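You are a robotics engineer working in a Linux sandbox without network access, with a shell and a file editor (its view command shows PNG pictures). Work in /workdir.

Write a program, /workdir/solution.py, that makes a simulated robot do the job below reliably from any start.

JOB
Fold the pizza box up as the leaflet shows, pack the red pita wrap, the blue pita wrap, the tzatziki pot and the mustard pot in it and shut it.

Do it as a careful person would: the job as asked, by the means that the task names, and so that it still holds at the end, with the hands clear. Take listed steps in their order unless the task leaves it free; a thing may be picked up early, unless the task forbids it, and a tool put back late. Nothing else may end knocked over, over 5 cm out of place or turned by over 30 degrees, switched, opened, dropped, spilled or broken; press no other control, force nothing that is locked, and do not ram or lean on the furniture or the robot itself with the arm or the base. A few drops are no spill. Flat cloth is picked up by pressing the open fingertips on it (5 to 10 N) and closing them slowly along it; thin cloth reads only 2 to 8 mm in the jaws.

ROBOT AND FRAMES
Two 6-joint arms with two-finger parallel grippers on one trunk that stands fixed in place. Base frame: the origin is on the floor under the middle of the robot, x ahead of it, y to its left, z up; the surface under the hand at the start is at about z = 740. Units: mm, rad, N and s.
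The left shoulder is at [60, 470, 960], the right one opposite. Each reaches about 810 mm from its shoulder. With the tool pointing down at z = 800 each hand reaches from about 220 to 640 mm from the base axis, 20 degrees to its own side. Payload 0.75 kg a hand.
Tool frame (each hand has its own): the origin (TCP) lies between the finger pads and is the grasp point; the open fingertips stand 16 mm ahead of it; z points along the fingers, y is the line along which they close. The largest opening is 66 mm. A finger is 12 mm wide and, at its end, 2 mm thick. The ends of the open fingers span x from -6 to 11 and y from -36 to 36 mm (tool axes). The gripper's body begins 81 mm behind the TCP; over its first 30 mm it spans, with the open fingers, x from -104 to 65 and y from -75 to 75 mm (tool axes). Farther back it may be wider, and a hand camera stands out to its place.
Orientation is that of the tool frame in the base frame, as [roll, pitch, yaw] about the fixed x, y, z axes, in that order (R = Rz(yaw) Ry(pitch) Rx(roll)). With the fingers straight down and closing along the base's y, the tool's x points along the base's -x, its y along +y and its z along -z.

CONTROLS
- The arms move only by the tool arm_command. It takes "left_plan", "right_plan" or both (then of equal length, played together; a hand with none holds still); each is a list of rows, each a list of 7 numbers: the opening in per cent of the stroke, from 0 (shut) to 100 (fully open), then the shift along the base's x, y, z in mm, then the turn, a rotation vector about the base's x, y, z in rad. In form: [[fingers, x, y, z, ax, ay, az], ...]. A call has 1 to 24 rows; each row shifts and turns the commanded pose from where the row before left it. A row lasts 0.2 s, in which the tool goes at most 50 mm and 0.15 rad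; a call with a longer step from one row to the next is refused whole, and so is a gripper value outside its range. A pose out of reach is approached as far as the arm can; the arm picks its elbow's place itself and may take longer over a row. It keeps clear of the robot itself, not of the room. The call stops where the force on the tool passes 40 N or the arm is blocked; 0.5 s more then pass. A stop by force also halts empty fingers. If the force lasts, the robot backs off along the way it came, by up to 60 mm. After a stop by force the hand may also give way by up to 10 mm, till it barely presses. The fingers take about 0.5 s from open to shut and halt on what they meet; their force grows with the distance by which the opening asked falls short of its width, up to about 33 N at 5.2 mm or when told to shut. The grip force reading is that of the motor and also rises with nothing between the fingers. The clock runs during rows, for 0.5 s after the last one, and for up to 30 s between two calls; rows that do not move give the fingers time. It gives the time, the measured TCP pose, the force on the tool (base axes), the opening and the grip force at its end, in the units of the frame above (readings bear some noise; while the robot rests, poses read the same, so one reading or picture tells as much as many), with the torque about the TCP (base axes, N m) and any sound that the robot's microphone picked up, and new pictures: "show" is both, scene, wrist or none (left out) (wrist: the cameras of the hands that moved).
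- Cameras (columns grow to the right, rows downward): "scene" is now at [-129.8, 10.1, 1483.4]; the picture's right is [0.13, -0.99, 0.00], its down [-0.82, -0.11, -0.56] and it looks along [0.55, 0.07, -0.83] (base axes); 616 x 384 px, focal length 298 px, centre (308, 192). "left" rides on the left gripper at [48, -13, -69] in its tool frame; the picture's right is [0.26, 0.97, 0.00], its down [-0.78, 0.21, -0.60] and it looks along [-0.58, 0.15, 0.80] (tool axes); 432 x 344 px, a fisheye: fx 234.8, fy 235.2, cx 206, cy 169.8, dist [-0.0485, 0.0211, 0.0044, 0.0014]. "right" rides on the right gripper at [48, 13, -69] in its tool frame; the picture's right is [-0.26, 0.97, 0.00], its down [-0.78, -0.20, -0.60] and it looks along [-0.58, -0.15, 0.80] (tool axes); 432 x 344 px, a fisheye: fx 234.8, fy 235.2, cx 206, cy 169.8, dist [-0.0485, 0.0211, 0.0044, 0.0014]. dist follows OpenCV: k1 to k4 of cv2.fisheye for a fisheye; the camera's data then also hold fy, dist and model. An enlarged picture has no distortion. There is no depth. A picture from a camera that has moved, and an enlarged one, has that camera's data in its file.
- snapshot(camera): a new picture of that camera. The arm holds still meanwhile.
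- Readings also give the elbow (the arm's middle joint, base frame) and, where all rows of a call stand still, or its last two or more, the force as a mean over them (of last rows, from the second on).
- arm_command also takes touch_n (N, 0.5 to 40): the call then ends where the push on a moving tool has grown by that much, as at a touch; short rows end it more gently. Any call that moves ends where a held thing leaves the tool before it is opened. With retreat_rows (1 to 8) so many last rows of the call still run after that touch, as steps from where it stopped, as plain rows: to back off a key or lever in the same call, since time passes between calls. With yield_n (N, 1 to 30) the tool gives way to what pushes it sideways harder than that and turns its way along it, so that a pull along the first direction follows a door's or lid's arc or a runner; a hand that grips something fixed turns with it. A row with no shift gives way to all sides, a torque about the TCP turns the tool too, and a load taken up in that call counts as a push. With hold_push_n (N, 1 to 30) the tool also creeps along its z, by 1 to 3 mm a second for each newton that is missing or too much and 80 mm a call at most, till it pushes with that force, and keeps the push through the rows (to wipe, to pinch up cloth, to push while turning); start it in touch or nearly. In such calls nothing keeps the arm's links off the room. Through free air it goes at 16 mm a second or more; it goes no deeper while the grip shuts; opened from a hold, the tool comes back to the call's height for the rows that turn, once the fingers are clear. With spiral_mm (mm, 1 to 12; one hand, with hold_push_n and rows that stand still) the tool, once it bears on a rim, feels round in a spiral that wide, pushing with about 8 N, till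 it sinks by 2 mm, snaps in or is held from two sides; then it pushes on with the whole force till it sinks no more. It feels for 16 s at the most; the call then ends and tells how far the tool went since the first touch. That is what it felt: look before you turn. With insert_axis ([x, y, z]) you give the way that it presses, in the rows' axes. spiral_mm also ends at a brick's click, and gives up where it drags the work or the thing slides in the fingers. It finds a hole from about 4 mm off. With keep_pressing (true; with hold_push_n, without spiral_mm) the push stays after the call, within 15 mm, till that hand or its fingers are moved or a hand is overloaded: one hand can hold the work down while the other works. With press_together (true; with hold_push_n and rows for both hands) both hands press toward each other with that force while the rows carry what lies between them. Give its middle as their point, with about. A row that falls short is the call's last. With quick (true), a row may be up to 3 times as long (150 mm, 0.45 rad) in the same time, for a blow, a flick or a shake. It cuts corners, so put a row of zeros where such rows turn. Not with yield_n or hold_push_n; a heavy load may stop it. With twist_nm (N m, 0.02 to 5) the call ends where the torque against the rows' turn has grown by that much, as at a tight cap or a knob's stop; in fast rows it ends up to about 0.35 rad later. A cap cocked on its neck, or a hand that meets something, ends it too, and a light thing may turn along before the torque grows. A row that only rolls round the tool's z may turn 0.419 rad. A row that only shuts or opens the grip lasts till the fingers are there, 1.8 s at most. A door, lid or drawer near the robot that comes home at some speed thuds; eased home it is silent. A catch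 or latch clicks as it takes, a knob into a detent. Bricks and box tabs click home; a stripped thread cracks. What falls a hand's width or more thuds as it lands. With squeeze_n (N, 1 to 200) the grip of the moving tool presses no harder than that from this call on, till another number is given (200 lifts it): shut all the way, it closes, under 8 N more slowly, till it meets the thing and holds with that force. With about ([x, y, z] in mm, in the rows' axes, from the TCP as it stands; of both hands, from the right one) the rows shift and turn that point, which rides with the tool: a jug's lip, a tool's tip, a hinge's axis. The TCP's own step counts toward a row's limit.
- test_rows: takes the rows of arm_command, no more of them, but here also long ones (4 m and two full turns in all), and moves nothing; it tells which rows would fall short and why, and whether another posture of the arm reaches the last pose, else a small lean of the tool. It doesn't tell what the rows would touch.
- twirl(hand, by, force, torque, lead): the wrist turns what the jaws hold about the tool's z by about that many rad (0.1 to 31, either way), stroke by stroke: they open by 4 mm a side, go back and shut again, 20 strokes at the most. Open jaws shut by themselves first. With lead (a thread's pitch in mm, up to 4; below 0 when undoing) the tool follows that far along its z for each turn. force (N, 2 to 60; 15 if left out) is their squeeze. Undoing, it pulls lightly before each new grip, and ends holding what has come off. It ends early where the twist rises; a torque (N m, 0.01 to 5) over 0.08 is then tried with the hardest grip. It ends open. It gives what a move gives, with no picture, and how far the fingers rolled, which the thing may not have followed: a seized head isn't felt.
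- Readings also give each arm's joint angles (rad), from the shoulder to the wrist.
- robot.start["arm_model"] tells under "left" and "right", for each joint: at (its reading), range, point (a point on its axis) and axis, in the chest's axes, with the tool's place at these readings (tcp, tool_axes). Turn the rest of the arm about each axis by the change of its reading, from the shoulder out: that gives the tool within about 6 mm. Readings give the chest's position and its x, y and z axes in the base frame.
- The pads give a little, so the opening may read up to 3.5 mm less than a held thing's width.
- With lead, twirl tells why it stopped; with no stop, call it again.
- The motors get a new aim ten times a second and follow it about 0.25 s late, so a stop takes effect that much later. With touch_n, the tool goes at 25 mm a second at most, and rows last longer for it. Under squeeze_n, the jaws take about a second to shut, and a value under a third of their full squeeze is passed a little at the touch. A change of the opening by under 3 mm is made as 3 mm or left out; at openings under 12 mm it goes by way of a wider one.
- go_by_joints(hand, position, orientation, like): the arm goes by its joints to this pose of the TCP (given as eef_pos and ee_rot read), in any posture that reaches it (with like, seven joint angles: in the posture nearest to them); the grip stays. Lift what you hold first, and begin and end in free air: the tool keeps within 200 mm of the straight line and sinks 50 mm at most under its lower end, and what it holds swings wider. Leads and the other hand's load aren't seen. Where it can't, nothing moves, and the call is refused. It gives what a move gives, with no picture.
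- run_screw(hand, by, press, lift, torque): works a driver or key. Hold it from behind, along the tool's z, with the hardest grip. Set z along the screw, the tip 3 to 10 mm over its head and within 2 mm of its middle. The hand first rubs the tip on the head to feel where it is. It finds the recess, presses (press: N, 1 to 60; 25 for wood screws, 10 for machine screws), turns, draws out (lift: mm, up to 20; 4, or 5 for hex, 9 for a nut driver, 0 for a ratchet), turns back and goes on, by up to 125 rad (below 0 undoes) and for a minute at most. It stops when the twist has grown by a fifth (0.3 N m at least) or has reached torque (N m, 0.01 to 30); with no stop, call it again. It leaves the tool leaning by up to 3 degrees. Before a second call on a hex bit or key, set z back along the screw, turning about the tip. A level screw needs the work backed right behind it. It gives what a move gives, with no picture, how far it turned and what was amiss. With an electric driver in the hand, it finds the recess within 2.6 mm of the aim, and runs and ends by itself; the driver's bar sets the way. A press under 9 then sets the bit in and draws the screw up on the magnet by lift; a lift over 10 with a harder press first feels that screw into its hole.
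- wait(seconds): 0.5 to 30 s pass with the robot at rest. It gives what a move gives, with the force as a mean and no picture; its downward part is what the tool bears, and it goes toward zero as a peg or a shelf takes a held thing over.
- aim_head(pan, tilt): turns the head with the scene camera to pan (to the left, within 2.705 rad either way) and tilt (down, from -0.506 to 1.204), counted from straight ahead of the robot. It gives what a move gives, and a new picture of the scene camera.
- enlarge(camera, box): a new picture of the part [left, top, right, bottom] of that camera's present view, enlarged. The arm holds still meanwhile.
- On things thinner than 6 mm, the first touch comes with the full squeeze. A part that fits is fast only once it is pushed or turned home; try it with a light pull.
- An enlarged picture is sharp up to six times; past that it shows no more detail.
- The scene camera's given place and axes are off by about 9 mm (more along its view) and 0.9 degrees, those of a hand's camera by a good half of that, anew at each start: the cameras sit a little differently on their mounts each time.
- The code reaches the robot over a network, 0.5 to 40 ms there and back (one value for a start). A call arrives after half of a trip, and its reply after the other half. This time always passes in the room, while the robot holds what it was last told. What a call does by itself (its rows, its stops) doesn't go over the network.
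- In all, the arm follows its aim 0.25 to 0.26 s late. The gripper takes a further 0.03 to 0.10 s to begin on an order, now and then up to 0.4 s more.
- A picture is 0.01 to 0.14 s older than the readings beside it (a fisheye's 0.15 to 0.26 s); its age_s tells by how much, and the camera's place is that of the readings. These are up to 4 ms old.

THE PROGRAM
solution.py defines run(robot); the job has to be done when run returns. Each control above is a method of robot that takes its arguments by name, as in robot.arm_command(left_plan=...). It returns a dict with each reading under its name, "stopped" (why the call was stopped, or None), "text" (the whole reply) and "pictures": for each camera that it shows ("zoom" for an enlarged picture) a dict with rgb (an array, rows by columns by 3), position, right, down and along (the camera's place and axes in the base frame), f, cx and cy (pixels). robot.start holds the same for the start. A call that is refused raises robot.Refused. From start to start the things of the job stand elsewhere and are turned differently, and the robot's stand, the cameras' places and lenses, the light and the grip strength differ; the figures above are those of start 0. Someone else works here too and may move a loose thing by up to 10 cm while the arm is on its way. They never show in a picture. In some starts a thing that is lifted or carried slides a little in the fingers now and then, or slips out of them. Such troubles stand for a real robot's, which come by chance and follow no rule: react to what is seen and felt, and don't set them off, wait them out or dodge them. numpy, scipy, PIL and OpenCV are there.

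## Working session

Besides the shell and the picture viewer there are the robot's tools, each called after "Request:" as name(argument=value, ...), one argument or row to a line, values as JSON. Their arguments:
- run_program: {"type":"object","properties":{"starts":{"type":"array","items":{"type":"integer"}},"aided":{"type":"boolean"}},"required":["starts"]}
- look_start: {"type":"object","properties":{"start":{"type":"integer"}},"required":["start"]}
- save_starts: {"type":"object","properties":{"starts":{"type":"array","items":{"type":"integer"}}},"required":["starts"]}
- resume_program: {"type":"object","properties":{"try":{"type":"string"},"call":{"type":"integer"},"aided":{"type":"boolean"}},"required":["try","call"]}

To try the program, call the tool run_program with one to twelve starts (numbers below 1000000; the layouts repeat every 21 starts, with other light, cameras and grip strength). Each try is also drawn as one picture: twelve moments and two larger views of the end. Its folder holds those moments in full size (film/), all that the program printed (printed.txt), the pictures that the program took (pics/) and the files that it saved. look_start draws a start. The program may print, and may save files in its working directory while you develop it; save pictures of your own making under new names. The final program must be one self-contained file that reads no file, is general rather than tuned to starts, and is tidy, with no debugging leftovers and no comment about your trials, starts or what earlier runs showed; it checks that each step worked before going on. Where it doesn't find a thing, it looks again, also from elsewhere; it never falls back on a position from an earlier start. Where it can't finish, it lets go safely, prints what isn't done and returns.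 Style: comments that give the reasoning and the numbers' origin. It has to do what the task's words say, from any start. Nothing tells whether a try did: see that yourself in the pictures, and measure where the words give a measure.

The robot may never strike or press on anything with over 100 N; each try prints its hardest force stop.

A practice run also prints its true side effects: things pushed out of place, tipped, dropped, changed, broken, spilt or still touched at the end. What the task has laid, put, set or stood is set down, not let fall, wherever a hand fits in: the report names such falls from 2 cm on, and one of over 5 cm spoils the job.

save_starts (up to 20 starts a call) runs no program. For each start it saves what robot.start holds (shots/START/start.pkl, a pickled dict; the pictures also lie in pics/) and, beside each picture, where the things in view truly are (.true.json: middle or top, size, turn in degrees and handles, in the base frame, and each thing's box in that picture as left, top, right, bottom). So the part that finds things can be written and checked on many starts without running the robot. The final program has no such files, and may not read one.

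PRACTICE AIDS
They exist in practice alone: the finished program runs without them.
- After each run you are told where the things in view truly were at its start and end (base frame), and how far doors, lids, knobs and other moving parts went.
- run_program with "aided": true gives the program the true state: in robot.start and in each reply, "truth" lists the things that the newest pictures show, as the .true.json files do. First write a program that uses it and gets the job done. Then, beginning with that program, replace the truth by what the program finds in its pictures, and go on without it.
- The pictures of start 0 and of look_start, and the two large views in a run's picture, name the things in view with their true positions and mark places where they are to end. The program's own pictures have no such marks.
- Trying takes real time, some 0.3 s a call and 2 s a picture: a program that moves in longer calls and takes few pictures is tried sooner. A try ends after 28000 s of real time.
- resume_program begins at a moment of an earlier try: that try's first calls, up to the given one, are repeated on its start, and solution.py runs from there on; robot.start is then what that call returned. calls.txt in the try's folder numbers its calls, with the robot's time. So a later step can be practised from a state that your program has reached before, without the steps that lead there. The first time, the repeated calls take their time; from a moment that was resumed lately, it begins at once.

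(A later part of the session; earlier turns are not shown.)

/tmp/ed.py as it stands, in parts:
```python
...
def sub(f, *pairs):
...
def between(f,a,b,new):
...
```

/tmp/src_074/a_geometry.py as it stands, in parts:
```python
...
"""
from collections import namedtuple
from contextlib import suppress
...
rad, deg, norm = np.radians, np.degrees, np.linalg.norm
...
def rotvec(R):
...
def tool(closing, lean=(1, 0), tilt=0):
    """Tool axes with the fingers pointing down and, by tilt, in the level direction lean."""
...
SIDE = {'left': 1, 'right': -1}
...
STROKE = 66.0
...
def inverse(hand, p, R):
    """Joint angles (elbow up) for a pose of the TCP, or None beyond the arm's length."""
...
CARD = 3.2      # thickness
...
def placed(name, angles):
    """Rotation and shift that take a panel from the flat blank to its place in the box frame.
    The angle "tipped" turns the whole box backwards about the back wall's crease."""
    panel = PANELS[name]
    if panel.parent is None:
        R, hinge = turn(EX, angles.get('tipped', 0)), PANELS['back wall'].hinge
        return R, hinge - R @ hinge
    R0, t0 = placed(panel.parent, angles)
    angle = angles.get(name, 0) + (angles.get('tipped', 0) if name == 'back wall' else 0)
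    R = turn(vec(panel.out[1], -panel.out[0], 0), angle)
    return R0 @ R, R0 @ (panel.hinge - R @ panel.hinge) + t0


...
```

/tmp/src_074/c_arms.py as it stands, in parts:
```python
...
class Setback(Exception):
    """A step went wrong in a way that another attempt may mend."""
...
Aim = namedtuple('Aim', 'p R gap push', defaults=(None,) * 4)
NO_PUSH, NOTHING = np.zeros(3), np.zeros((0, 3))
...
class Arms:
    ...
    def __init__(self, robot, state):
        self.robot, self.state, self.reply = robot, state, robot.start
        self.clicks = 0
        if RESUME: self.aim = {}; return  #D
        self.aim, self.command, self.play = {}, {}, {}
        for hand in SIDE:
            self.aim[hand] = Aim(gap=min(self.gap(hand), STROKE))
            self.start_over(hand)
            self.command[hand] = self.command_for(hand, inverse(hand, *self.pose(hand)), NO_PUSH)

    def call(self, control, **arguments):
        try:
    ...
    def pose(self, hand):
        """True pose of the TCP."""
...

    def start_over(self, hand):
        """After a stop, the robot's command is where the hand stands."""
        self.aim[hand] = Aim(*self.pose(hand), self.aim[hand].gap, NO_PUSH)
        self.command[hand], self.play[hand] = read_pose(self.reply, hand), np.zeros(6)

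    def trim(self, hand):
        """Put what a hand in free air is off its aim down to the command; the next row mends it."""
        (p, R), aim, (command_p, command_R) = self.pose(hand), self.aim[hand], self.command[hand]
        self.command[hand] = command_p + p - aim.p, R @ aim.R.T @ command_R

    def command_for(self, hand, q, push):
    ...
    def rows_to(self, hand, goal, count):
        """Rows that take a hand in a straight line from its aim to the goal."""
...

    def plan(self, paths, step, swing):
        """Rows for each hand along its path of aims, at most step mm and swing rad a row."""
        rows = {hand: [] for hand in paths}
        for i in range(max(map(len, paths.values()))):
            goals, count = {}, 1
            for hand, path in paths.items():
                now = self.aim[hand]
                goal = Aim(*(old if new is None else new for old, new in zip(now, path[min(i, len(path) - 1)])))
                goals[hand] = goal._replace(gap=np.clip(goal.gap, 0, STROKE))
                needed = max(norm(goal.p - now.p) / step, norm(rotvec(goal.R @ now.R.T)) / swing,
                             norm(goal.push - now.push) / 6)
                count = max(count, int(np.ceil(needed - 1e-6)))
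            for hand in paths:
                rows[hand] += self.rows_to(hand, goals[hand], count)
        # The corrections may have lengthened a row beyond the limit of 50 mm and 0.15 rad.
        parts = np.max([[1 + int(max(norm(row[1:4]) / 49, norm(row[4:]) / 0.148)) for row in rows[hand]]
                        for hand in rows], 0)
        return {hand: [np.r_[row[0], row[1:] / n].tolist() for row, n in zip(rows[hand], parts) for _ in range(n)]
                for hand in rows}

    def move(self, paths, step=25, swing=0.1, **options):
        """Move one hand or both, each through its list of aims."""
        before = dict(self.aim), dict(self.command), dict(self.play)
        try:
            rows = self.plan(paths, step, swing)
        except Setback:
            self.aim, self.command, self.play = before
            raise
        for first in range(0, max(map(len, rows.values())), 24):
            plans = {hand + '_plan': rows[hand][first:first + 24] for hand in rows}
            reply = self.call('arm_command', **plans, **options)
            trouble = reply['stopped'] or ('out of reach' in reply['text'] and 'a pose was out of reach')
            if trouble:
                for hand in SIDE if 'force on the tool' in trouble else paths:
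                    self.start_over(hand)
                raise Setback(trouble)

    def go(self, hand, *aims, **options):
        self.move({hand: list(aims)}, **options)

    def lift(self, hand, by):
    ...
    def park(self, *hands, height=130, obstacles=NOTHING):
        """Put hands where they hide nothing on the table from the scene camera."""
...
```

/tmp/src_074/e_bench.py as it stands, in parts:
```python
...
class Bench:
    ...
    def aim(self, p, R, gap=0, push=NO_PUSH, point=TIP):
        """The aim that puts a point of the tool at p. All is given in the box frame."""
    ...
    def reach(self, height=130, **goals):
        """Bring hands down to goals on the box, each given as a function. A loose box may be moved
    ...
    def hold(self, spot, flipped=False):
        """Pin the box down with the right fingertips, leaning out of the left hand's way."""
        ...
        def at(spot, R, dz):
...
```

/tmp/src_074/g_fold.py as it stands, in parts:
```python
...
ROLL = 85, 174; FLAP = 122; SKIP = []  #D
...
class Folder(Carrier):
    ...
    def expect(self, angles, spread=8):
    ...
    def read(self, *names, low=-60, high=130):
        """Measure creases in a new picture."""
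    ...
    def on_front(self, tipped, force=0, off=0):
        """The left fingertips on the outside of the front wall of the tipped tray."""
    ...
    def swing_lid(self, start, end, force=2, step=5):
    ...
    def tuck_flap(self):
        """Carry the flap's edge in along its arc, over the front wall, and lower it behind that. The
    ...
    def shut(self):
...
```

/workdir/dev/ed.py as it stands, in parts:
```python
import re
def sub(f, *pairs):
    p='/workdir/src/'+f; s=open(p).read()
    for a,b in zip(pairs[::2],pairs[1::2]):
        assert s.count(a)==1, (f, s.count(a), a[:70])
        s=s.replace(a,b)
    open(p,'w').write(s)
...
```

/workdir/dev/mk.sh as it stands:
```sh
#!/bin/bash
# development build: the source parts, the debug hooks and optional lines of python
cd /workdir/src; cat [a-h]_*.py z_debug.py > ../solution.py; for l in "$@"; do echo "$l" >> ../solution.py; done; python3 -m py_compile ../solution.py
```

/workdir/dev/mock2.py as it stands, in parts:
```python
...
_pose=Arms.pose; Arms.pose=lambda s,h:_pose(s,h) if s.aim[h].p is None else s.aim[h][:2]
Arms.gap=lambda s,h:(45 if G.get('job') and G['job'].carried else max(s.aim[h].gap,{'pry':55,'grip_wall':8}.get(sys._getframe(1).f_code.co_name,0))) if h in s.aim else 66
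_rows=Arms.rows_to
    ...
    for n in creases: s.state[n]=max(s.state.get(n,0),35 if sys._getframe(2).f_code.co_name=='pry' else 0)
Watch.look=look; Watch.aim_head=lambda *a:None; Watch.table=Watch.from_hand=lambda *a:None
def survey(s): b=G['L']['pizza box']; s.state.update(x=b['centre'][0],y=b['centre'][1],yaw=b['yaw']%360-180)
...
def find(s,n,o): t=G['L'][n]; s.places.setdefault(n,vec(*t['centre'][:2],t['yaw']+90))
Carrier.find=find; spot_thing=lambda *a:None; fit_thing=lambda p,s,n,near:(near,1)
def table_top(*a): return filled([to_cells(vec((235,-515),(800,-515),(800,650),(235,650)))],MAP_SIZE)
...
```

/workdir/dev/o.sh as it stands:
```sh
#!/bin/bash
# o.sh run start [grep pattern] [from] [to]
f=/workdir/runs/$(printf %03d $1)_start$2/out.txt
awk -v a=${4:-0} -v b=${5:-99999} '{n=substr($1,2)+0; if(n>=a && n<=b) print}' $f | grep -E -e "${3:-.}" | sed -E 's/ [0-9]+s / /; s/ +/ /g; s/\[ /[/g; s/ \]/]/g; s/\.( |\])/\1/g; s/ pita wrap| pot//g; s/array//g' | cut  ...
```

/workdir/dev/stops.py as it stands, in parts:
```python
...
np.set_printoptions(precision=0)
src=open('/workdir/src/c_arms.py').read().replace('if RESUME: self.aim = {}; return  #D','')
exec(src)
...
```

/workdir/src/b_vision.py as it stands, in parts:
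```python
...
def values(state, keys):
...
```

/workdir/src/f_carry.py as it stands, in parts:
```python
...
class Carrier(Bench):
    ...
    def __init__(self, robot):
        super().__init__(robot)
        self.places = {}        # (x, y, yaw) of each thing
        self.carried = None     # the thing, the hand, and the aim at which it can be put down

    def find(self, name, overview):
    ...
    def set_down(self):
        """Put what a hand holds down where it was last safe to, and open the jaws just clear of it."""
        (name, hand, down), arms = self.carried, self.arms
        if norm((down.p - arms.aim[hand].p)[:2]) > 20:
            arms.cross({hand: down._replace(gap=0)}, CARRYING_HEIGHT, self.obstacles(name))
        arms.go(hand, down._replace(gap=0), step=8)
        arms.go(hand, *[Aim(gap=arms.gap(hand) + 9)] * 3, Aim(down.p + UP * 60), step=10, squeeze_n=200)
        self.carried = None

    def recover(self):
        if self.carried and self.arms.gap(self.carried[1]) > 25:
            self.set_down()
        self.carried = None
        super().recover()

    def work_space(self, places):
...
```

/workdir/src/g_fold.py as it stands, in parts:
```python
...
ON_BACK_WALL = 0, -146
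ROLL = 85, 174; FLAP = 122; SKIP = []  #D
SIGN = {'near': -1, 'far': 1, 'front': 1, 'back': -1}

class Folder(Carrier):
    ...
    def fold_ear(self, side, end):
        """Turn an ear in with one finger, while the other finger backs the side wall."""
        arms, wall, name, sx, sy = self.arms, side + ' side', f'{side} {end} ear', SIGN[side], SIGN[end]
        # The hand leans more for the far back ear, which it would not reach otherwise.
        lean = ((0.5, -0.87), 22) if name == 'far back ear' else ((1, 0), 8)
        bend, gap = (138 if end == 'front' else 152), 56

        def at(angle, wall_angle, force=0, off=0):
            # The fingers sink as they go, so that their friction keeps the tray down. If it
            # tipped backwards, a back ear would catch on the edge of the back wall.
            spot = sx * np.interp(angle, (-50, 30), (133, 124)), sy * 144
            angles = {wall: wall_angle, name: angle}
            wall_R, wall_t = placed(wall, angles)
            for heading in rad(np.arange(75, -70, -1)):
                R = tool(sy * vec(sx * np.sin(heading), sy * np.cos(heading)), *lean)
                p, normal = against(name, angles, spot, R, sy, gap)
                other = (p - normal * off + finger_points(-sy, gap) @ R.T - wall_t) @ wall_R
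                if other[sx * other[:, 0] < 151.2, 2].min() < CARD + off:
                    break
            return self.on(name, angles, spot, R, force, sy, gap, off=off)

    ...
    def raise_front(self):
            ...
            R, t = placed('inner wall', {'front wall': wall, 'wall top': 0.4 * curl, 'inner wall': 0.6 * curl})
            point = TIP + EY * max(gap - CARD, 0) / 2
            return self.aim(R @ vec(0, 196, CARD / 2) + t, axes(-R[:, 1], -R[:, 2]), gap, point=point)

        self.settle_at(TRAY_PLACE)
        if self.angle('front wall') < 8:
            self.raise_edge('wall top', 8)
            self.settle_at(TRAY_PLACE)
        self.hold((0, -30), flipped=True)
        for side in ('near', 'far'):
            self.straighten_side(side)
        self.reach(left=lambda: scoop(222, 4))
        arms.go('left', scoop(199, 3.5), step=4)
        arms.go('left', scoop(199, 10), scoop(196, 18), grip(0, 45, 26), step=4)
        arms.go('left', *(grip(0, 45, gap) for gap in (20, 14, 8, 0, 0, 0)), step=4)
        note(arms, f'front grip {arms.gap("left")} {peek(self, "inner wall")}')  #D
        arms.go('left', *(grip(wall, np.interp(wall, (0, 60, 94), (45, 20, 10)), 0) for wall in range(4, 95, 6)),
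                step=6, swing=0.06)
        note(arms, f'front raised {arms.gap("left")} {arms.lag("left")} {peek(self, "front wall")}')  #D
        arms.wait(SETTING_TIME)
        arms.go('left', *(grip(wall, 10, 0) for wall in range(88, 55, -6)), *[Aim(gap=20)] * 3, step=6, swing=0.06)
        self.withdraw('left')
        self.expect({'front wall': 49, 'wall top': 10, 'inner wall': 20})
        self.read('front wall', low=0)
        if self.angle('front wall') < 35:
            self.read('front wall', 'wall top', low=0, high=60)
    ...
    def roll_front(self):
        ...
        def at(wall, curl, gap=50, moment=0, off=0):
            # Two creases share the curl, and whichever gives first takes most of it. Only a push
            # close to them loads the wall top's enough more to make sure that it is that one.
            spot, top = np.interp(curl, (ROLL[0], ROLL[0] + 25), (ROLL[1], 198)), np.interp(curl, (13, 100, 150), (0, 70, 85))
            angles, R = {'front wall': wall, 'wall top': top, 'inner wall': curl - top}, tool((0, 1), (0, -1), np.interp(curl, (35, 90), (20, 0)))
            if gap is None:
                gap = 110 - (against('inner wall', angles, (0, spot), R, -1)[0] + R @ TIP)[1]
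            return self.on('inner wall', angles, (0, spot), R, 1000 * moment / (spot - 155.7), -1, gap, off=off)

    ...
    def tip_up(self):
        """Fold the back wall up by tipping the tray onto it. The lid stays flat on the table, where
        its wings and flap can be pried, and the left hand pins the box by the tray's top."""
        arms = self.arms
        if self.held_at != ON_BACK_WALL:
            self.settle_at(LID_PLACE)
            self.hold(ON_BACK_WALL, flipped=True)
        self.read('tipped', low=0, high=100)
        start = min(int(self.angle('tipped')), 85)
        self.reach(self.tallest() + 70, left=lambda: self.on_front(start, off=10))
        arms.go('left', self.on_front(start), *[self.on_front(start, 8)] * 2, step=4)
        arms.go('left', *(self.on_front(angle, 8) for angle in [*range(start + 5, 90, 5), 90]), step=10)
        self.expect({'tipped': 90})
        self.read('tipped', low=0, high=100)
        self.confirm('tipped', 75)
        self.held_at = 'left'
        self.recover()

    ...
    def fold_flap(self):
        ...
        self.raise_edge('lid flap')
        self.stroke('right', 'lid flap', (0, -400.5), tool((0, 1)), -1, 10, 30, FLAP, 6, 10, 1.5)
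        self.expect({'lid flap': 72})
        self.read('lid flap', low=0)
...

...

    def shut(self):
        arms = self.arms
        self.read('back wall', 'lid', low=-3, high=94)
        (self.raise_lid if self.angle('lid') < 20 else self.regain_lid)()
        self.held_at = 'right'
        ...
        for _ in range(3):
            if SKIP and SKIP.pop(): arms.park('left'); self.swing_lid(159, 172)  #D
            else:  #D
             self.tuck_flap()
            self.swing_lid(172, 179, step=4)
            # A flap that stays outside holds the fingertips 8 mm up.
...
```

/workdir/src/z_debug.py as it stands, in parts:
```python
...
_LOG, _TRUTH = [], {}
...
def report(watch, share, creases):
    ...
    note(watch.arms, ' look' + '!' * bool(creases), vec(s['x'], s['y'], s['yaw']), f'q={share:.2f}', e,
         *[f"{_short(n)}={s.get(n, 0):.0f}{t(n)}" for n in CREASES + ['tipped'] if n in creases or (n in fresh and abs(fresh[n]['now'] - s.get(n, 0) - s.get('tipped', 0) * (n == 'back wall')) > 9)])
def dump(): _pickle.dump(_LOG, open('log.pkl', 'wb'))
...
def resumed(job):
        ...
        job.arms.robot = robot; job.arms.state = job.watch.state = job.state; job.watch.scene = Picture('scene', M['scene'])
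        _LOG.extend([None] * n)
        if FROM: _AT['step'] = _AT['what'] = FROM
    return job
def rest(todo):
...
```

```bash
cd /workdir; python3 - <<'E'
exec(open('/workdir/dev/ed.py').read())
between('c_arms.py','    def start_over(self, hand):','    def trim(self, hand):','''    def start_over(self, hand):
        """A stop sets the commands of both hands to where they were, and they have sagged since."""
        self.aim[hand] = Aim(*self.pose(hand), self.aim[hand].gap, NO_PUSH)
        self.play[hand] = np.full(6, 0.4)
        self.command[hand] = self.command_for(hand, inverse(hand, *self.pose(hand)), NO_PUSH)

''')
sub('c_arms.py','''            self.start_over(hand)
            self.command[hand] = self.command_for(hand, inverse(hand, *self.pose(hand)), NO_PUSH)

    def call''','''            self.start_over(hand)

    def call''','''        self.clicks = 0
''','''        self.clicks = 0
        self.carried = None     # a thing, the hand that has it, and the aim at which it can be put down
''')
between('c_arms.py','    def plan(self, paths, step, swing):','    def go(self','''    def plan(self, paths, step, swing):
        """Rows for each hand along its path of aims, at most step mm and swing rad a row. Each
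        comes with the aims that it is heading for."""
        plan = []
        for i in range(max(map(len, paths.values()))):
            goals, count = {}, 1
            for hand, path in paths.items():
                now = self.aim[hand]
                goal = Aim(*(old if new is None else new for old, new in zip(now, path[min(i, len(path) - 1)])))
                goals[hand] = goal._replace(gap=np.clip(goal.gap, 0, STROKE))
                needed = max(norm(goal.p - now.p) / step, norm(rotvec(goal.R @ now.R.T)) / swing,
                             norm(goal.push - now.push) / 6)
                count = max(count, int(np.ceil(needed - 1e-6)))
            for rows in zip(*[self.rows_to(hand, goal, count) for hand, goal in goals.items()]):
                # The corrections may have lengthened a row beyond the limit of 50 mm and 0.15 rad.
                parts = 1 + int(max(max(norm(row[1:4]) / 49, norm(row[4:]) / 0.148) for row in rows))
                part = {hand: np.r_[row[0], row[1:] / parts].tolist() for hand, row in zip(goals, rows)}
                plan += [(part, dict(self.aim))] * parts
        return plan

    def move(self, paths, step=25, swing=0.1, **options):
        """Move one hand or both, each through its list of aims."""
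        before = dict(self.aim), dict(self.command), dict(self.play)
        try:
            plan = self.plan(paths, step, swing)
        except Setback:
            self.aim, self.command, self.play = before
            raise
        for first in range(0, len(plan), 24):
            rows = {hand + '_plan': [row[hand] for row, _ in plan[first:first + 24]] for hand in paths}
            reply = self.call('arm_command', **rows, **options)
            trouble = reply['stopped'] or ('out of reach' in reply['text'] and 'a pose was out of reach')
            if trouble:
                for hand in SIDE if reply['stopped'] else paths:
                    self.start_over(hand)
                slip = re.search(r'row (\\d+).*left the tool', trouble)
                if self.carried or not slip:
                    raise Setback(trouble)
                # The robot takes card that gives way between the fingers for a thing that it has lost.
                rest = plan[first + int(slip[1]) - 1:]
                return self.move({hand: [aims[hand] for _, aims in rest] for hand in SIDE}, step, swing, **options)

''')
sub('a_geometry.py','from collections import','import re\nfrom collections import',
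 '''    The angle "tipped" turns the whole box backwards about the back wall's crease."""''','''    The angle "tray" tips all but the back wall and the lid backwards about that wall's crease."""''')
import re
for f in ('a_geometry.py','e_bench.py','g_fold.py','z_debug.py'):
    p='/workdir/src/'+f; s=open(p).read(); open(p,'w').write(s.replace("'tipped'","'tray'"))
p='/workdir/src/f_carry.py'; s=open(p).read()
s=s.replace("        self.carried = None     # the thing, the hand, and the aim at which it can be put down\n","").replace('self.carried','self.arms.carried')
s=s.replace("        self.arms.carried = name, hand, down","        arms.carried = name, hand, down")
open(p,'w').write(s)
sub('f_carry.py','''squeeze_n=200)
        self.arms.carried = None

    def recover(self):
        if self.arms.carried and self.arms.gap(self.arms.carried[1]) > 25:
            self.set_down()
        self.arms.carried = None
''','''squeeze_n=200)
        arms.carried = None

    def recover(self):
        arms = self.arms
        if arms.carried and arms.gap(arms.carried[1]) > 25:
            self.set_down()
        arms.carried = None
''')
sub('z_debug.py',"        _LOG.extend([None] * n)\n","        _LOG.extend([None] * n)\n        if 'tipped' in job.state: job.state['tray'] = job.state.pop('tipped'); job.watch.loose.pop('tipped', 0)\n")
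sub('g_fold.py','''        bend, gap = (138 if end == 'front' else 152), 56
''','''        bend = 138 if end == 'front' else 152
''','''            angles = {wall: wall_angle, name: angle}
            wall_R, wall_t = placed(wall, angles)
''','''            # On the way down the jaws are wide open, so that the other finger misses the wall's top.
            angles, gap = {wall: wall_angle, name: angle}, STROKE if off else 56
            wall_R, wall_t = placed(wall, angles)
''','.min() < CARD + off:','.min() < CARD + 2 * off:',
'''        arms.go('left', self.on_front(start), *[self.on_front(start, 8)] * 2, step=4)
        arms.go('left', *(self.on_front(angle, 8) for angle in [*range(start + 5, 90, 5), 90]), step=10)
''','''        # The fingertips lift the tray by friction alone, which takes most at first.
        arms.go('left', self.on_front(start), *[self.on_front(start, 16)] * 2, step=4)
        arms.go('left', *(self.on_front(angle, np.interp(angle, (20, 60), (16, 10)))
                          for angle in [*range(start + 5, 90, 5), 90]), step=10)
''',
'''            spot, top = np.interp(curl, (ROLL[0], ROLL[0] + 25), (ROLL[1], 198)), np.interp(curl, (13, 100, 150), (0, 70, 85))
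            angles, R = {'front wall': wall, 'wall top': top, 'inner wall': curl - top}, tool((0, 1), (0, -1), np.interp(curl, (35, 90), (20, 0)))
''','''            curl = max(curl, rolled)
            spot, top = np.interp(curl, (85, 110), (174, 198)), np.interp(curl, (13, 100, 150), (0, 70, 85))
            angles = {'front wall': wall, 'wall top': top, 'inner wall': curl - top}
            R = tool((0, 1), (0, -1), np.interp(curl, (35, 90), (20, 0)))
''','''        self.hold((0, -30), flipped=True)
        self.reach(left=lambda: at(53, 10, off=12))
        arms.go('left', *(at(53 + 37 * k, 10 + 20 * k, moment=0.12 * k) for k in np.linspace(0, 1, 9)), step=5)
''','''        self.hold((0, -30), flipped=True)
        rolled = 0
        if self.angle('wall top') > 30:
            # It has been begun before.
            self.read('wall top', low=0, high=80)
            rolled = self.angle('wall top') + self.angle('inner wall')
        self.reach(left=lambda: at(53, 10, off=12))
        arms.go('left', *(at(53 + 37 * k, 10 + 20 * k, moment=0.12 * k) for k in np.linspace(0, 1, 9)), step=5)
        self.expect({'wall top': 52, 'inner wall': 22})
''',"ROLL = 85, 174; FLAP = 122; SKIP = []  #D\n","","30, FLAP, 6","30, 122, 6",
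'''            if SKIP and SKIP.pop(): arms.park('left'); self.swing_lid(159, 172)  #D
            else:  #D
             self.tuck_flap()
''','''            self.tuck_flap()
''','''    def shut(self):
''','''    def shut(self):
        """Shut the lid with the wings and the flap inside, and see that it stays so."""
''')
sub('e_bench.py','tries=4','tries=5')
E
sed -i "s/G\['job'\].carried/G['job'].arms.carried/; s/fit_thing=lambda p,s,n,near:(near,1)/fit_thing=lambda p,s,n,near,yaws:(vec(*near,yaws[0]),1); table_white=lambda *a:0/; s/Watch.table=Watch.from_hand=lambda \*a:None/Watch.table=lambda *a:None; Watch.from_hand=lambda *a:types.SimpleNamespace(balance=lambda w:0)/" dev/mock2.py
bash dev/mk.sh; bash dev/mockall.sh
```

```text
0; wrist red left (10, -15) 93.0; lift the near side: slack 0.33 clear False; shut the lid: slack 0.22 hands 3 things 15
1; wrist red left (-25, -15) 49.5; make room: slack 0.09 clear False things 99; lift the near side: slack 0.36 clear False; shut the lid: slack 0.22 hands 3 things 15
2; wrist red left (0, -20) 67.4; lift the near side: slack 0.33 clear False; shut the lid: slack 0.22 hands 3 things 15
3; lift the near side: slack 0.33 clear False; shut the lid: slack 0.22 hands 3 things 15
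4; lift the near side: slack 0.33 clear False; shut the lid: slack 0.22 hands 3 things 15
5; lift the near side: slack 0.33 clear False; shut the lid: slack 0.22 hands 3 things 15
6; lift the near side: slack 0.33 clear False; shut the lid: slack 0.22 hands 3 things 15
7; lift the near side: slack 0.33 clear False; shut the lid: slack 0.22 hands 3 things 15
8; wrist blue right (20, 0) 146.3; lift the near side: slack 0.33 clear False; shut the lid: slack 0.22 hands 3 things 15
9; lift the near side: slack 0.33 clear False; shut the lid: slack 0.22 hands 3 things 15
10; wrist tzatziki left (45, 0) 178.0; lift the near side: slack 0.33 clear False; pack the tzatziki: slack 0.12 clear False things 21; shut the lid: slack 0.22 hands 3 things 15
11; lift the near side: slack 0.34 clear False; pack the mustard: slack 0.12 clear False things 12; shut the lid: slack 0.22 hands 3 things 15
12; wrist red left (10, 5) 159.8; lift the near side: slack 0.33 clear False; pack the mustard: slack 0.12 clear False things 12; shut the lid: slack 0.22 hands 3 things 15
13; lift the near side: slack 0.33 clear False; shut the lid: slack 0.22 hands 3 things 15
14; lift the near side: slack 0.33 clear False; shut the lid: slack 0.22 hands 3 things 15
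15; lift the near side: slack 0.33 clear False; shut the lid: slack 0.22 hands 3 things 15
16; lift the near side: slack 0.33 clear False; shut the lid: slack 0.22 hands 3 things 15
17; lift the near side: slack 0.33 clear False; shut the lid: slack 0.22 hands 3 things 15
18; lift the near side: slack 0.33 clear False; shut the lid: slack 0.22 hands 3 things 15
19; wrist blue right (-30, -20) -84.9; lift the near side: slack 0.33 clear False; pack the blue: slack 0.06 clear False things 10; shut the lid: slack 0.22 hands 3 things 15
20; lift the near side: slack 0.33 clear False; shut the lid: slack 0.22 hands 3 things 15;
```

```bash
cd /workdir; bash dev/mk.sh "RESUME=('074_start0',402); UNTIL='latch the tabs'" "_note=note; _once=[1]
def note(arms,*a,**k):
    _note(arms,*a,**k)
    if str(a[0]).startswith('rolled') and _once and _once.pop(): raise Setback('test')"
```

```text
(no output)
```

Request:
resume_program(
  try="074_start0",
  call=402,
  aided=true,
)

```text
start 0: the program ran to its end; ended at 774 s after 50 calls; force stops 0; side effects: none; picture: runs/075_start0/film.png
truly, at the start (base frame, mm): pizza box middle [401.0, 93.0, 741.0], turned 143.0 degrees; red pita wrap middle [251.0, 479.0, 757.0], turned -18.0 degrees; pizza box inside top [400.0, 91.0, 743.0], turned 143.0 degrees; blue pita wrap middle [415.0, -390.0, 757.0], turned 120.0 degrees; tzatziki pot middle [436.0, 506.0, 756.0], turned -3.0 degrees; mustard pot middle [263.0, -275.0, 756.0], turned -131.0 degrees; pizza box inner wall middle [514.0, 241.0, 741.0], turned to 0.0 degrees (shut 90.0, open 0.0); pizza box wall top middle [497.0, 219.0, 741.0], turned to 0.0 degrees (shut 90.0, open 0.0); pizza box right front ear middle [381.0, 274.0, 741.0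], turned to 0.0 degrees (shut 90.0, open 0.0); pizza box back wall middle [322.0, -12.0, 741.0], turned to -0.0 degrees (shut 90.0, open 0.0); pizza box front wall middle [481.0, 197.0, 741.0], turned to -0.0 degrees (shut 90.0, open 0.0); pizza box left back ear middle [423.0, -88.0, 741.0], turned to 0.0 degrees (shut 90.0, open 0.0); pizza box lid middle [246.0, -113.0, 741.0], turned to -0.0 degrees (shut 90.0, open 0.0); pizza box left lid wing middle [337.0, -186.0, 741.0], turned to 0.0 degrees (shut 90.0, open 0.0); pizza box left side middle [502.0, 16.0, 741.0], turned to 0.0 degrees (shut 90.0, open 0.0); pizza box right back ear middle [222.0, 64.0, 741.0], turned to 0.0 degrees (shut 90.0, open 0.0)
truly, at the end (base frame, mm): pizza box middle [396.0, 144.0, 742.0], turned -179.0 degrees; red pita wrap middle [251.0, 479.0, 757.0], turned -18.0 degrees; pizza box inside top [396.0, 142.0, 743.0], turned -179.0 degrees; blue pita wrap middle [415.0, -390.0, 757.0], turned 120.0 degrees; tzatziki pot middle [441.0, 553.0, 756.0], turned -24.0 degrees; mustard pot middle [286.0, -393.0, 756.0], turned 98.0 degrees; pizza box wall top middle [394.0, 247.0, 791.0], turned to 90.3 degrees (shut 90.0, open 0.0); pizza box right front ear middle [322.0, 246.0, 766.0], turned to 89.6 degrees (shut 90.0, open 0.0); pizza box front wall middle [394.0, 251.0, 766.0], turned to 89.4 degrees (shut 90.0, open 0.0); pizza box inner wall middle [394.0, 244.0, 766.0], turned to 88.8 degrees (shut 90.0, open 0.0); pizza box lid flap middle [404.0, -235.0, 742.0], turned to 0.2 degrees (shut 90.0, open 0.0); pizza box left front ear middle [466.0, 249.0, 766.0], turned to 89.6 degrees (shut 90.0, open 0.0); pizza box right side middle [295.0, 142.0, 766.0], turned to 90.1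 degrees (shut 90.0, open 0.0); pizza box right lid wing middle [285.0, -119.0, 742.0], turned to 0.3 degrees (shut 90.0, open 0.0); pizza box left side middle [498.0, 146.0, 766.0], turned to 90.1 degrees (shut 90.0, open 0.0); pizza box lid middle [402.0, -113.0, 741.0], turned to 0.1 degrees (shut 90.0, open 0.0)
truly, parts that move: pizza box inner wall turns from 90 (shut) to 0 (open) degrees: 0 at the start, -0.1 to 109.3 on the way, 88.8 at the end; pizza box wall top turns from 90 (shut) to 0 (open) degrees: 0 at the start, -0.1 to 97.9 on the way, 90.3 at the end; pizza box right front ear turns from 90 (shut) to 0 (open) degrees: 0 at the start, -74.1 to 135.6 on the way, 89.6 at the end; pizza box back wall turns from 90 (shut) to 0 (open) degrees: -0 at the start, -0.7 to 0.7 on the way, -0.1 at the end; pizza box front wall turns from 90 (shut) to 0 (open) degrees: -0 at the start, -0.2 to 90.6 on the way, 89.4 at the end; pizza box left back ear turns from 90 (shut) to 0 (open) degrees: 0 at the start, -78.9 to 150.5 on the way, 88.6 at the end; pizza box lid turns from 90 (shut) to 0 (open) degrees: -0 at the start, -0.5 to 0.1 on the way, 0.1 at the end; pizza box left lid wing turns from 90 (shut) to 0 (open) degrees: 0 at the start, 0 to 0.4 on the way, 0.3 at the end
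roll the front wall over: test
```

```bash
cd /workdir; bash dev/o.sh 75 0; python3 dev/seq.py 75 0 409 413 left Fwall Wtop Iwall;  python3 dev/seq.py 75 0 409 413 right
```

```text
#402 == roll the front wall over
#408 creased [0.9 -2.1 5.3] [1 1 8.8] Iwall=15 NBear=84 FBear=89 Wtop=80 Nside=88 Fside=88 Fwall=90 FFear=92 NFear=94
#411 rolled [-1.8 -1.6 -1.1] Iwall=47 NBear=84 FBear=89 Wtop=98 Nside=90 Fside=90 Fwall=90 FFear=90 NFear=90
#411 SETBACK roll the front wall over test
#415 == roll the front wall over
#417 look [403.1 141.9 1] q=0.93 [6.1 -4.1 -0] FFear=74/87 NFear=78/88
#419 landed ('right', ([-1.4, -2.2, -3]))
#421 look [402.9 141.5 0.9] q=0.93 [5.9 -4.5 -0.1] FFear=74/87 NFear=78/88
#422 look! [403 141.5 0.9] q=0.93 [6 -4.5 -0.1] Wtop=60/53 FFear=74/87 NFear=78/88
#428 creased [5.1 -5.5 7.7] [-1.8 4.5 8.9] Iwall=29 NBear=84 FBear=89 Wtop=84 Nside=90 Fside=90 Fwall=79 FFear=89 NFear=89
#431 rolled [0.8 -2.1 -0.4] Iwall=50 NBear=84 FBear=89 Wtop=98 Nside=90 Fside=90 Fwall=90 FFear=90 NFear=90
#436 HEARD click, click
#437 rubbed 8.9 [0.6 104.1 5.5] Iwall=100 NBear=84 FBear=89 Wtop=80 Nside=90 Fside=90 Fwall=90 FFear=90 NFear=90
#444 look [404.7 141.2 0.4] q=0.80 [8.7 -1.8 -0.6] Wtop=90/80
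#444 == latch the tabs
#446 look [404.7 141.1 0.4] q=0.77 [8.7 -1.9 -0.6] Wtop=90/80
#450 press [-0.3 104 51.9] Iwall=89 NBear=84 FBear=89 Wtop=90 Nside=90 Fside=90 Fwall=89 FFear=90 NFear=90
#409 tip -0,97,39 lag 0,-6,3 g50 F -3,3,5 Fwall=90 Wtop=96 Iwall=15 
#410 tip 2,97,22 lag -2,-2,-1 g30 F 0,-3,6 Fwall=90 Wtop=98 Iwall=47 
#412 tip 1,98,92 lag -1,-2,-1 g30 F -0,1,-4 Fwall=52 Wtop=53 Iwall=22 
#413 tip 2,97,93 lag -2,-2,-2 g30 F -0,-0,-3 Fwall=52 Wtop=53 Iwall=22 
#409 tip -0,-31,6 lag 1,2,-0 g0 F 1,2,23  
#410 tip -0,-31,6 lag 1,2,-0 g0 F -0,3,22  
#412 tip -0,-31,6 lag 1,2,-0 g0 F 1,-0,24  
#413 tip -9,-63,66 lag -1,-1,-1 g0 F 5,7,-2  
```

```bash
cd /workdir; bash dev/mk.sh; cp -r src /tmp/src_076
```

```text
(no output)
```

Request:
run_program(
  starts=[45,46,47,50,51,54,55,56,58,59,60,62],
  aided=true,
)

```text
start 45: the program crashed; ended at 563 s after 359 calls; force stops 0; side effects: pita box lid is still touched; picture: runs/076_start45/film.png
truly, at the start (base frame, mm): pizza box middle [416.0, 186.0, 741.0], turned -169.0 degrees; red pita wrap middle [646.0, 367.0, 757.0], turned 71.0 degrees; pizza box inside top [417.0, 185.0, 743.0], turned -169.0 degrees; blue pita wrap middle [510.0, -303.0, 757.0], turned -10.0 degrees; tzatziki pot middle [302.0, 506.0, 756.0], turned -15.0 degrees; mustard pot middle [314.0, -262.0, 756.0], turned -121.0 degrees; pizza box wall top middle [385.0, 342.0, 741.0], turned to 0.0 degrees (shut 90.0, open 0.0); pizza box inner wall middle [380.0, 369.0, 741.0], turned to 0.0 degrees (shut 90.0, open 0.0); pizza box front wall middle [390.0, 315.0, 741.0], turned to -0.0 degrees (shut 90.0, open 0.0); pizza box right front ear middle [267.0, 291.0, 741.0], turned to -0.0 degrees (shut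 90.0, open 0.0); pizza box right lid wing middle [353.0, -92.0, 741.0], turned to 0.0 degrees (shut 90.0, open 0.0); pizza box left front ear middle [514.0, 341.0, 741.0], turned to -0.0 degrees (shut 90.0, open 0.0); pizza box right side middle [293.0, 162.0, 741.0], turned to 0.0 degrees (shut 90.0, open 0.0); pizza box right back ear middle [318.0, 33.0, 741.0], turned to 0.0 degrees (shut 90.0, open 0.0); pizza box lid middle [467.0, -66.0, 741.0], turned to 0.0 degrees (shut 90.0, open 0.0); pizza box left side middle [540.0, 211.0, 741.0], turned to 0.0 degrees (shut 90.0, open 0.0)
truly, at the end (base frame, mm): pizza box middle [400.0, 145.0, 742.0], turned -179.0 degrees; red pita wrap middle [573.0, 432.0, 757.0], turned 90.0 degrees; pizza box inside top [400.0, 144.0, 743.0], turned -179.0 degrees; blue pita wrap middle [508.0, -393.0, 757.0], turned 90.0 degrees; tzatziki pot middle [302.0, 506.0, 756.0], turned -15.0 degrees; mustard pot middle [316.0, -392.0, 756.0], turned -121.0 degrees; pizza box lid middle [404.0, -112.0, 741.0], turned to 0.0 degrees (shut 90.0, open 0.0); pizza box lid flap middle [406.0, -233.0, 741.0], turned to 0.1 degrees (shut 90.0, open 0.0); pizza box right lid wing middle [288.0, -117.0, 742.0], turned to 0.2 degrees (shut 90.0, open 0.0); pizza box left lid wing middle [520.0, -113.0, 742.0], turned to 0.2 degrees (shut 90.0, open 0.0); pizza box back wall middle [402.0, 14.0, 741.0], turned to -0.0 degrees (shut 90.0, open 0.0); pizza box right back ear middle [293.0, 14.0, 766.0], turned to -16.8 degrees (shut 90.0, open 0.0); pizza box left back ear middle [523.0, 24.0, 765.0], turned to -44.5 degrees (shut 90.0, open 0.0); pizza box inner wall middle [397.0, 332.0, 742.0], turned to -0.0 degrees (shut 90.0, open 0.0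); pizza box wall top middle [397.0, 304.0, 742.0], turned to -0.1 degrees (shut 90.0, open 0.0); pizza box right front ear middle [325.0, 255.0, 766.0], turned to 75.5 degrees (shut 90.0, open 0.0)
truly, parts that move: pizza box wall top turns from 90 (shut) to 0 (open) degrees: 0 at the start, -0.1 to 0 on the way, -0.1 at the end; pizza box inner wall turns from 90 (shut) to 0 (open) degrees: 0 at the start, -0.1 to 0 on the way, -0 at the end; pizza box front wall turns from 90 (shut) to 0 (open) degrees: -0 at the start, -0 to 0.6 on the way, 0.1 at the end; pizza box right front ear turns from 90 (shut) to 0 (open) degrees: -0 at the start, -73.4 to 129.1 on the way, 75.5 at the end; pizza box right lid wing turns from 90 (shut) to 0 (open) degrees: 0 at the start, 0 to 0.3 on the way, 0.2 at the end; pizza box left front ear turns from 90 (shut) to 0 (open) degrees: -0 at the start, -78.9 to 133.6 on the way, 78.3 at the end; pizza box right side turns from 90 (shut) to 0 (open) degrees: 0 at the start, 0 to 159.2 on the way, 90.7 at the end; pizza box right back ear turns from 90 (shut) to 0 (open) degrees: 0 at the start, -73.3 to 0.3 on the way, -16.8 at the end
fold the near back ear: stopped in row 19 (left hand): the arm was blocked (hand on something outside); the commanded pose is now the measured one
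Traceback (most recent call last):
  File "solution.py", line 1870, in run
    job.insist(*todo[0])
    ~~~~~~~~~~^^^^^^^^^^
  File "solution.py", line 1061, in insist
    return step(*arguments)
  File "solution.py", line 1537, in fold_ear
    self.reach(left=lambda: at(start, upright, off=8))
    ~~~~~~~~~~^^^^^^^^^^^^^^^^^^^^^^^^^^^^^^^^^^^^^^^^
  File "solution.py", line 936, in reach
    first = {hand: goal() for hand, goal in goals.items()}
                   ~~~~^^
  File "solution.py", line 1537, in <lambda>
    self.reach(left=lambda: at(start, upright, off=8))
                            ~~^^^^^^^^^^^^^^^^^^^^^^^
  File "solution.py", line 1529, in at
    if other[sx * other[:, 0] < 151.2, 2].min() < CARD + 2 * off:
       ~~~~~~~~~~~~~~~~~~~~~~~~~~~~~~~~~~~~~~^^
ValueError: zero-size array to reduction operation minimum which has no identity

start 46: the program ran to its end; ended at 1320 s after 751 calls; force stops 0; side effects: none; picture: runs/076_start46/film.png
truly, at the start (base frame, mm): pizza box middle [421.0, 130.0, 741.0], turned 180.0 degrees; red pita wrap middle [511.0, 491.0, 757.0], turned 43.0 degrees; pizza box inside top [421.0, 128.0, 743.0], turned 180.0 degrees; blue pita wrap middle [507.0, -371.0, 757.0], turned -161.0 degrees; tzatziki pot middle [343.0, 400.0, 756.0], turned -138.0 degrees; mustard pot middle [379.0, -352.0, 756.0], turned -132.0 degrees; pizza box right lid wing middle [303.0, -130.0, 741.0], turned to 0.0 degrees (shut 90.0, open 0.0); pizza box lid middle [419.0, -128.0, 741.0], turned to 0.0 degrees (shut 90.0, open 0.0); pizza box right back ear middle [294.0, 0.0, 741.0], turned to 0.0 degrees (shut 90.0, open 0.0); pizza box back wall middle [420.0, -2.0, 741.0], turned to -0.0 degrees (shut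 90.0, open 0.0); pizza box lid flap middle [418.0, -249.0, 741.0], turned to 0.0 degrees (shut 90.0, open 0.0); pizza box left lid wing middle [536.0, -132.0, 741.0], turned to 0.0 degrees (shut 90.0, open 0.0); pizza box right front ear middle [296.0, 263.0, 741.0], turned to -0.0 degrees (shut 90.0, open 0.0); pizza box front wall middle [422.0, 261.0, 741.0], turned to -0.0 degrees (shut 90.0, open 0.0); pizza box left back ear middle [546.0, -2.0, 741.0], turned to 0.0 degrees (shut 90.0, open 0.0); pizza box right side middle [295.0, 130.0, 741.0], turned to 0.0 degrees (shut 90.0, open 0.0)
truly, at the end (base frame, mm): pizza box middle [412.0, 88.0, 741.0], turned 179.0 degrees; tzatziki pot middle [414.0, 130.0, 759.0], turned -92.0 degrees; light bulb middle [200.0, 720.0, 1060.0], turned 90.0 degrees; light bulb middle [120.0, 720.0, 1060.0], turned 90.0 degrees; pizza box wall top middle [414.0, 192.0, 791.0], turned to 87.6 degrees (shut 90.0, open 0.0); pizza box front wall middle [414.0, 195.0, 766.0], turned to 89.4 degrees (shut 90.0, open 0.0); pizza box inner wall middle [414.0, 188.0, 767.0], turned to 91.6 degrees (shut 90.0, open 0.0); pizza box lid flap middle [414.0, 184.0, 764.0], turned to 85.5 degrees (shut 90.0, open 0.0); pizza box right side middle [311.0, 90.0, 766.0], turned to 89.6 degrees (shut 90.0, open 0.0); pizza box right lid wing middle [319.0, 85.0, 768.0], turned to 102.1 degrees (shut 90.0, open 0.0)
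truly, parts that move: pizza box right lid wing turns from 90 (shut) to 0 (open) degrees: 0 at the start, 0 to 172 on the way, 102.1 at the end; pizza box lid turns from 90 (shut) to 0 (open) degrees: 0 at the start, -2 to 94.2 on the way, 94.2 at the end; pizza box right back ear turns from 90 (shut) to 0 (open) degrees: 0 at the start, -74 to 149.3 on the way, 89.4 at the end; pizza box back wall turns from 90 (shut) to 0 (open) degrees: -0 at the start, -0.5 to 91.5 on the way, 87.6 at the end; pizza box lid flap turns from 90 (shut) to 0 (open) degrees: 0 at the start, 0 to 125.8 on the way, 85.5 at the end; pizza box left lid wing turns from 90 (shut) to 0 (open) degrees: 0 at the start, 0 to 172 on the way, 102.1 at the end; pizza box right front ear turns from 90 (shut) to 0 (open) degrees: -0 at the start, -74.1 to 129.6 on the way, 89.6 at the end; pizza box front wall turns from 90 (shut) to 0 (open) degrees: -0 at the start, -0.2 to 90.7 on the way, 89.4 at the end

start 47: the program ran to its end; ended at 1299 s after 760 calls; force stops 0; side effects: none; picture: runs/076_start47/film.png
truly, at the start (base frame, mm): pizza box middle [467.0, 51.0, 741.0], turned 177.0 degrees; red pita wrap middle [574.0, 470.0, 757.0], turned 33.0 degrees; pizza box inside top [467.0, 49.0, 743.0], turned 177.0 degrees; blue pita wrap middle [458.0, -436.0, 757.0], turned 91.0 degrees; tzatziki pot middle [291.0, 314.0, 756.0], turned -20.0 degrees; mustard pot middle [302.0, -349.0, 756.0], turned 12.0 degrees; pizza box right lid wing middle [338.0, -204.0, 741.0], turned to 0.0 degrees (shut 90.0, open 0.0); pizza box lid middle [454.0, -206.0, 741.0], turned to 0.0 degrees (shut 90.0, open 0.0); pizza box right back ear middle [335.0, -73.0, 741.0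], turned to 0.0 degrees (shut 90.0, open 0.0); pizza box back wall middle [461.0, -80.0, 741.0], turned to -0.0 degrees (shut 90.0, open 0.0); pizza box right front ear middle [348.0, 189.0, 741.0], turned to -0.0 degrees (shut 90.0, open 0.0); pizza box lid flap middle [448.0, -328.0, 741.0], turned to 0.0 degrees (shut 90.0, open 0.0); pizza box wall top middle [476.0, 210.0, 741.0], turned to 0.0 degrees (shut 90.0, open 0.0); pizza box inner wall middle [477.0, 237.0, 741.0], turned to 0.0 degrees (shut 90.0, open 0.0); pizza box front wall middle [474.0, 182.0, 741.0], turned to -0.0 degrees (shut 90.0, open 0.0); pizza box left lid wing middle [570.0, -216.0, 741.0], turned to 0.0 degrees (shut 90.0, open 0.0)
truly, at the end (base frame, mm): pizza box middle [414.0, 88.0, 741.0], turned 180.0 degrees; red pita wrap middle [468.0, 91.0, 760.0], turned 1.0 degrees; blue pita wrap middle [364.0, 88.0, 760.0], turned -1.0 degrees; tzatziki pot middle [419.0, 127.0, 759.0], turned -117.0 degrees; mustard pot middle [420.0, 47.0, 759.0], turned -116.0 degrees; light bulb middle [200.0, 670.0, 1060.0], turned 90.0 degrees; light bulb middle [120.0, 670.0, 1060.0], turned 90.0 degrees; pizza box wall top middle [415.0, 192.0, 791.0], turned to 88.3 degrees (shut 90.0, open 0.0); pizza box front wall middle [415.0, 195.0, 766.0], turned to 89.4 degrees (shut 90.0, open 0.0); pizza box inner wall middle [415.0, 188.0, 767.0], turned to 90.9 degrees (shut 90.0, open 0.0); pizza box lid flap middle [415.0, 183.0, 764.0], turned to 85.5 degrees (shut 90.0, open 0.0); battery charger middle [370.0, 880.0, 839.0], turned -180.0 degrees; pizza box right side middle [313.0, 88.0, 766.0], turned to 89.6 degrees (shut 90.0, open 0.0)
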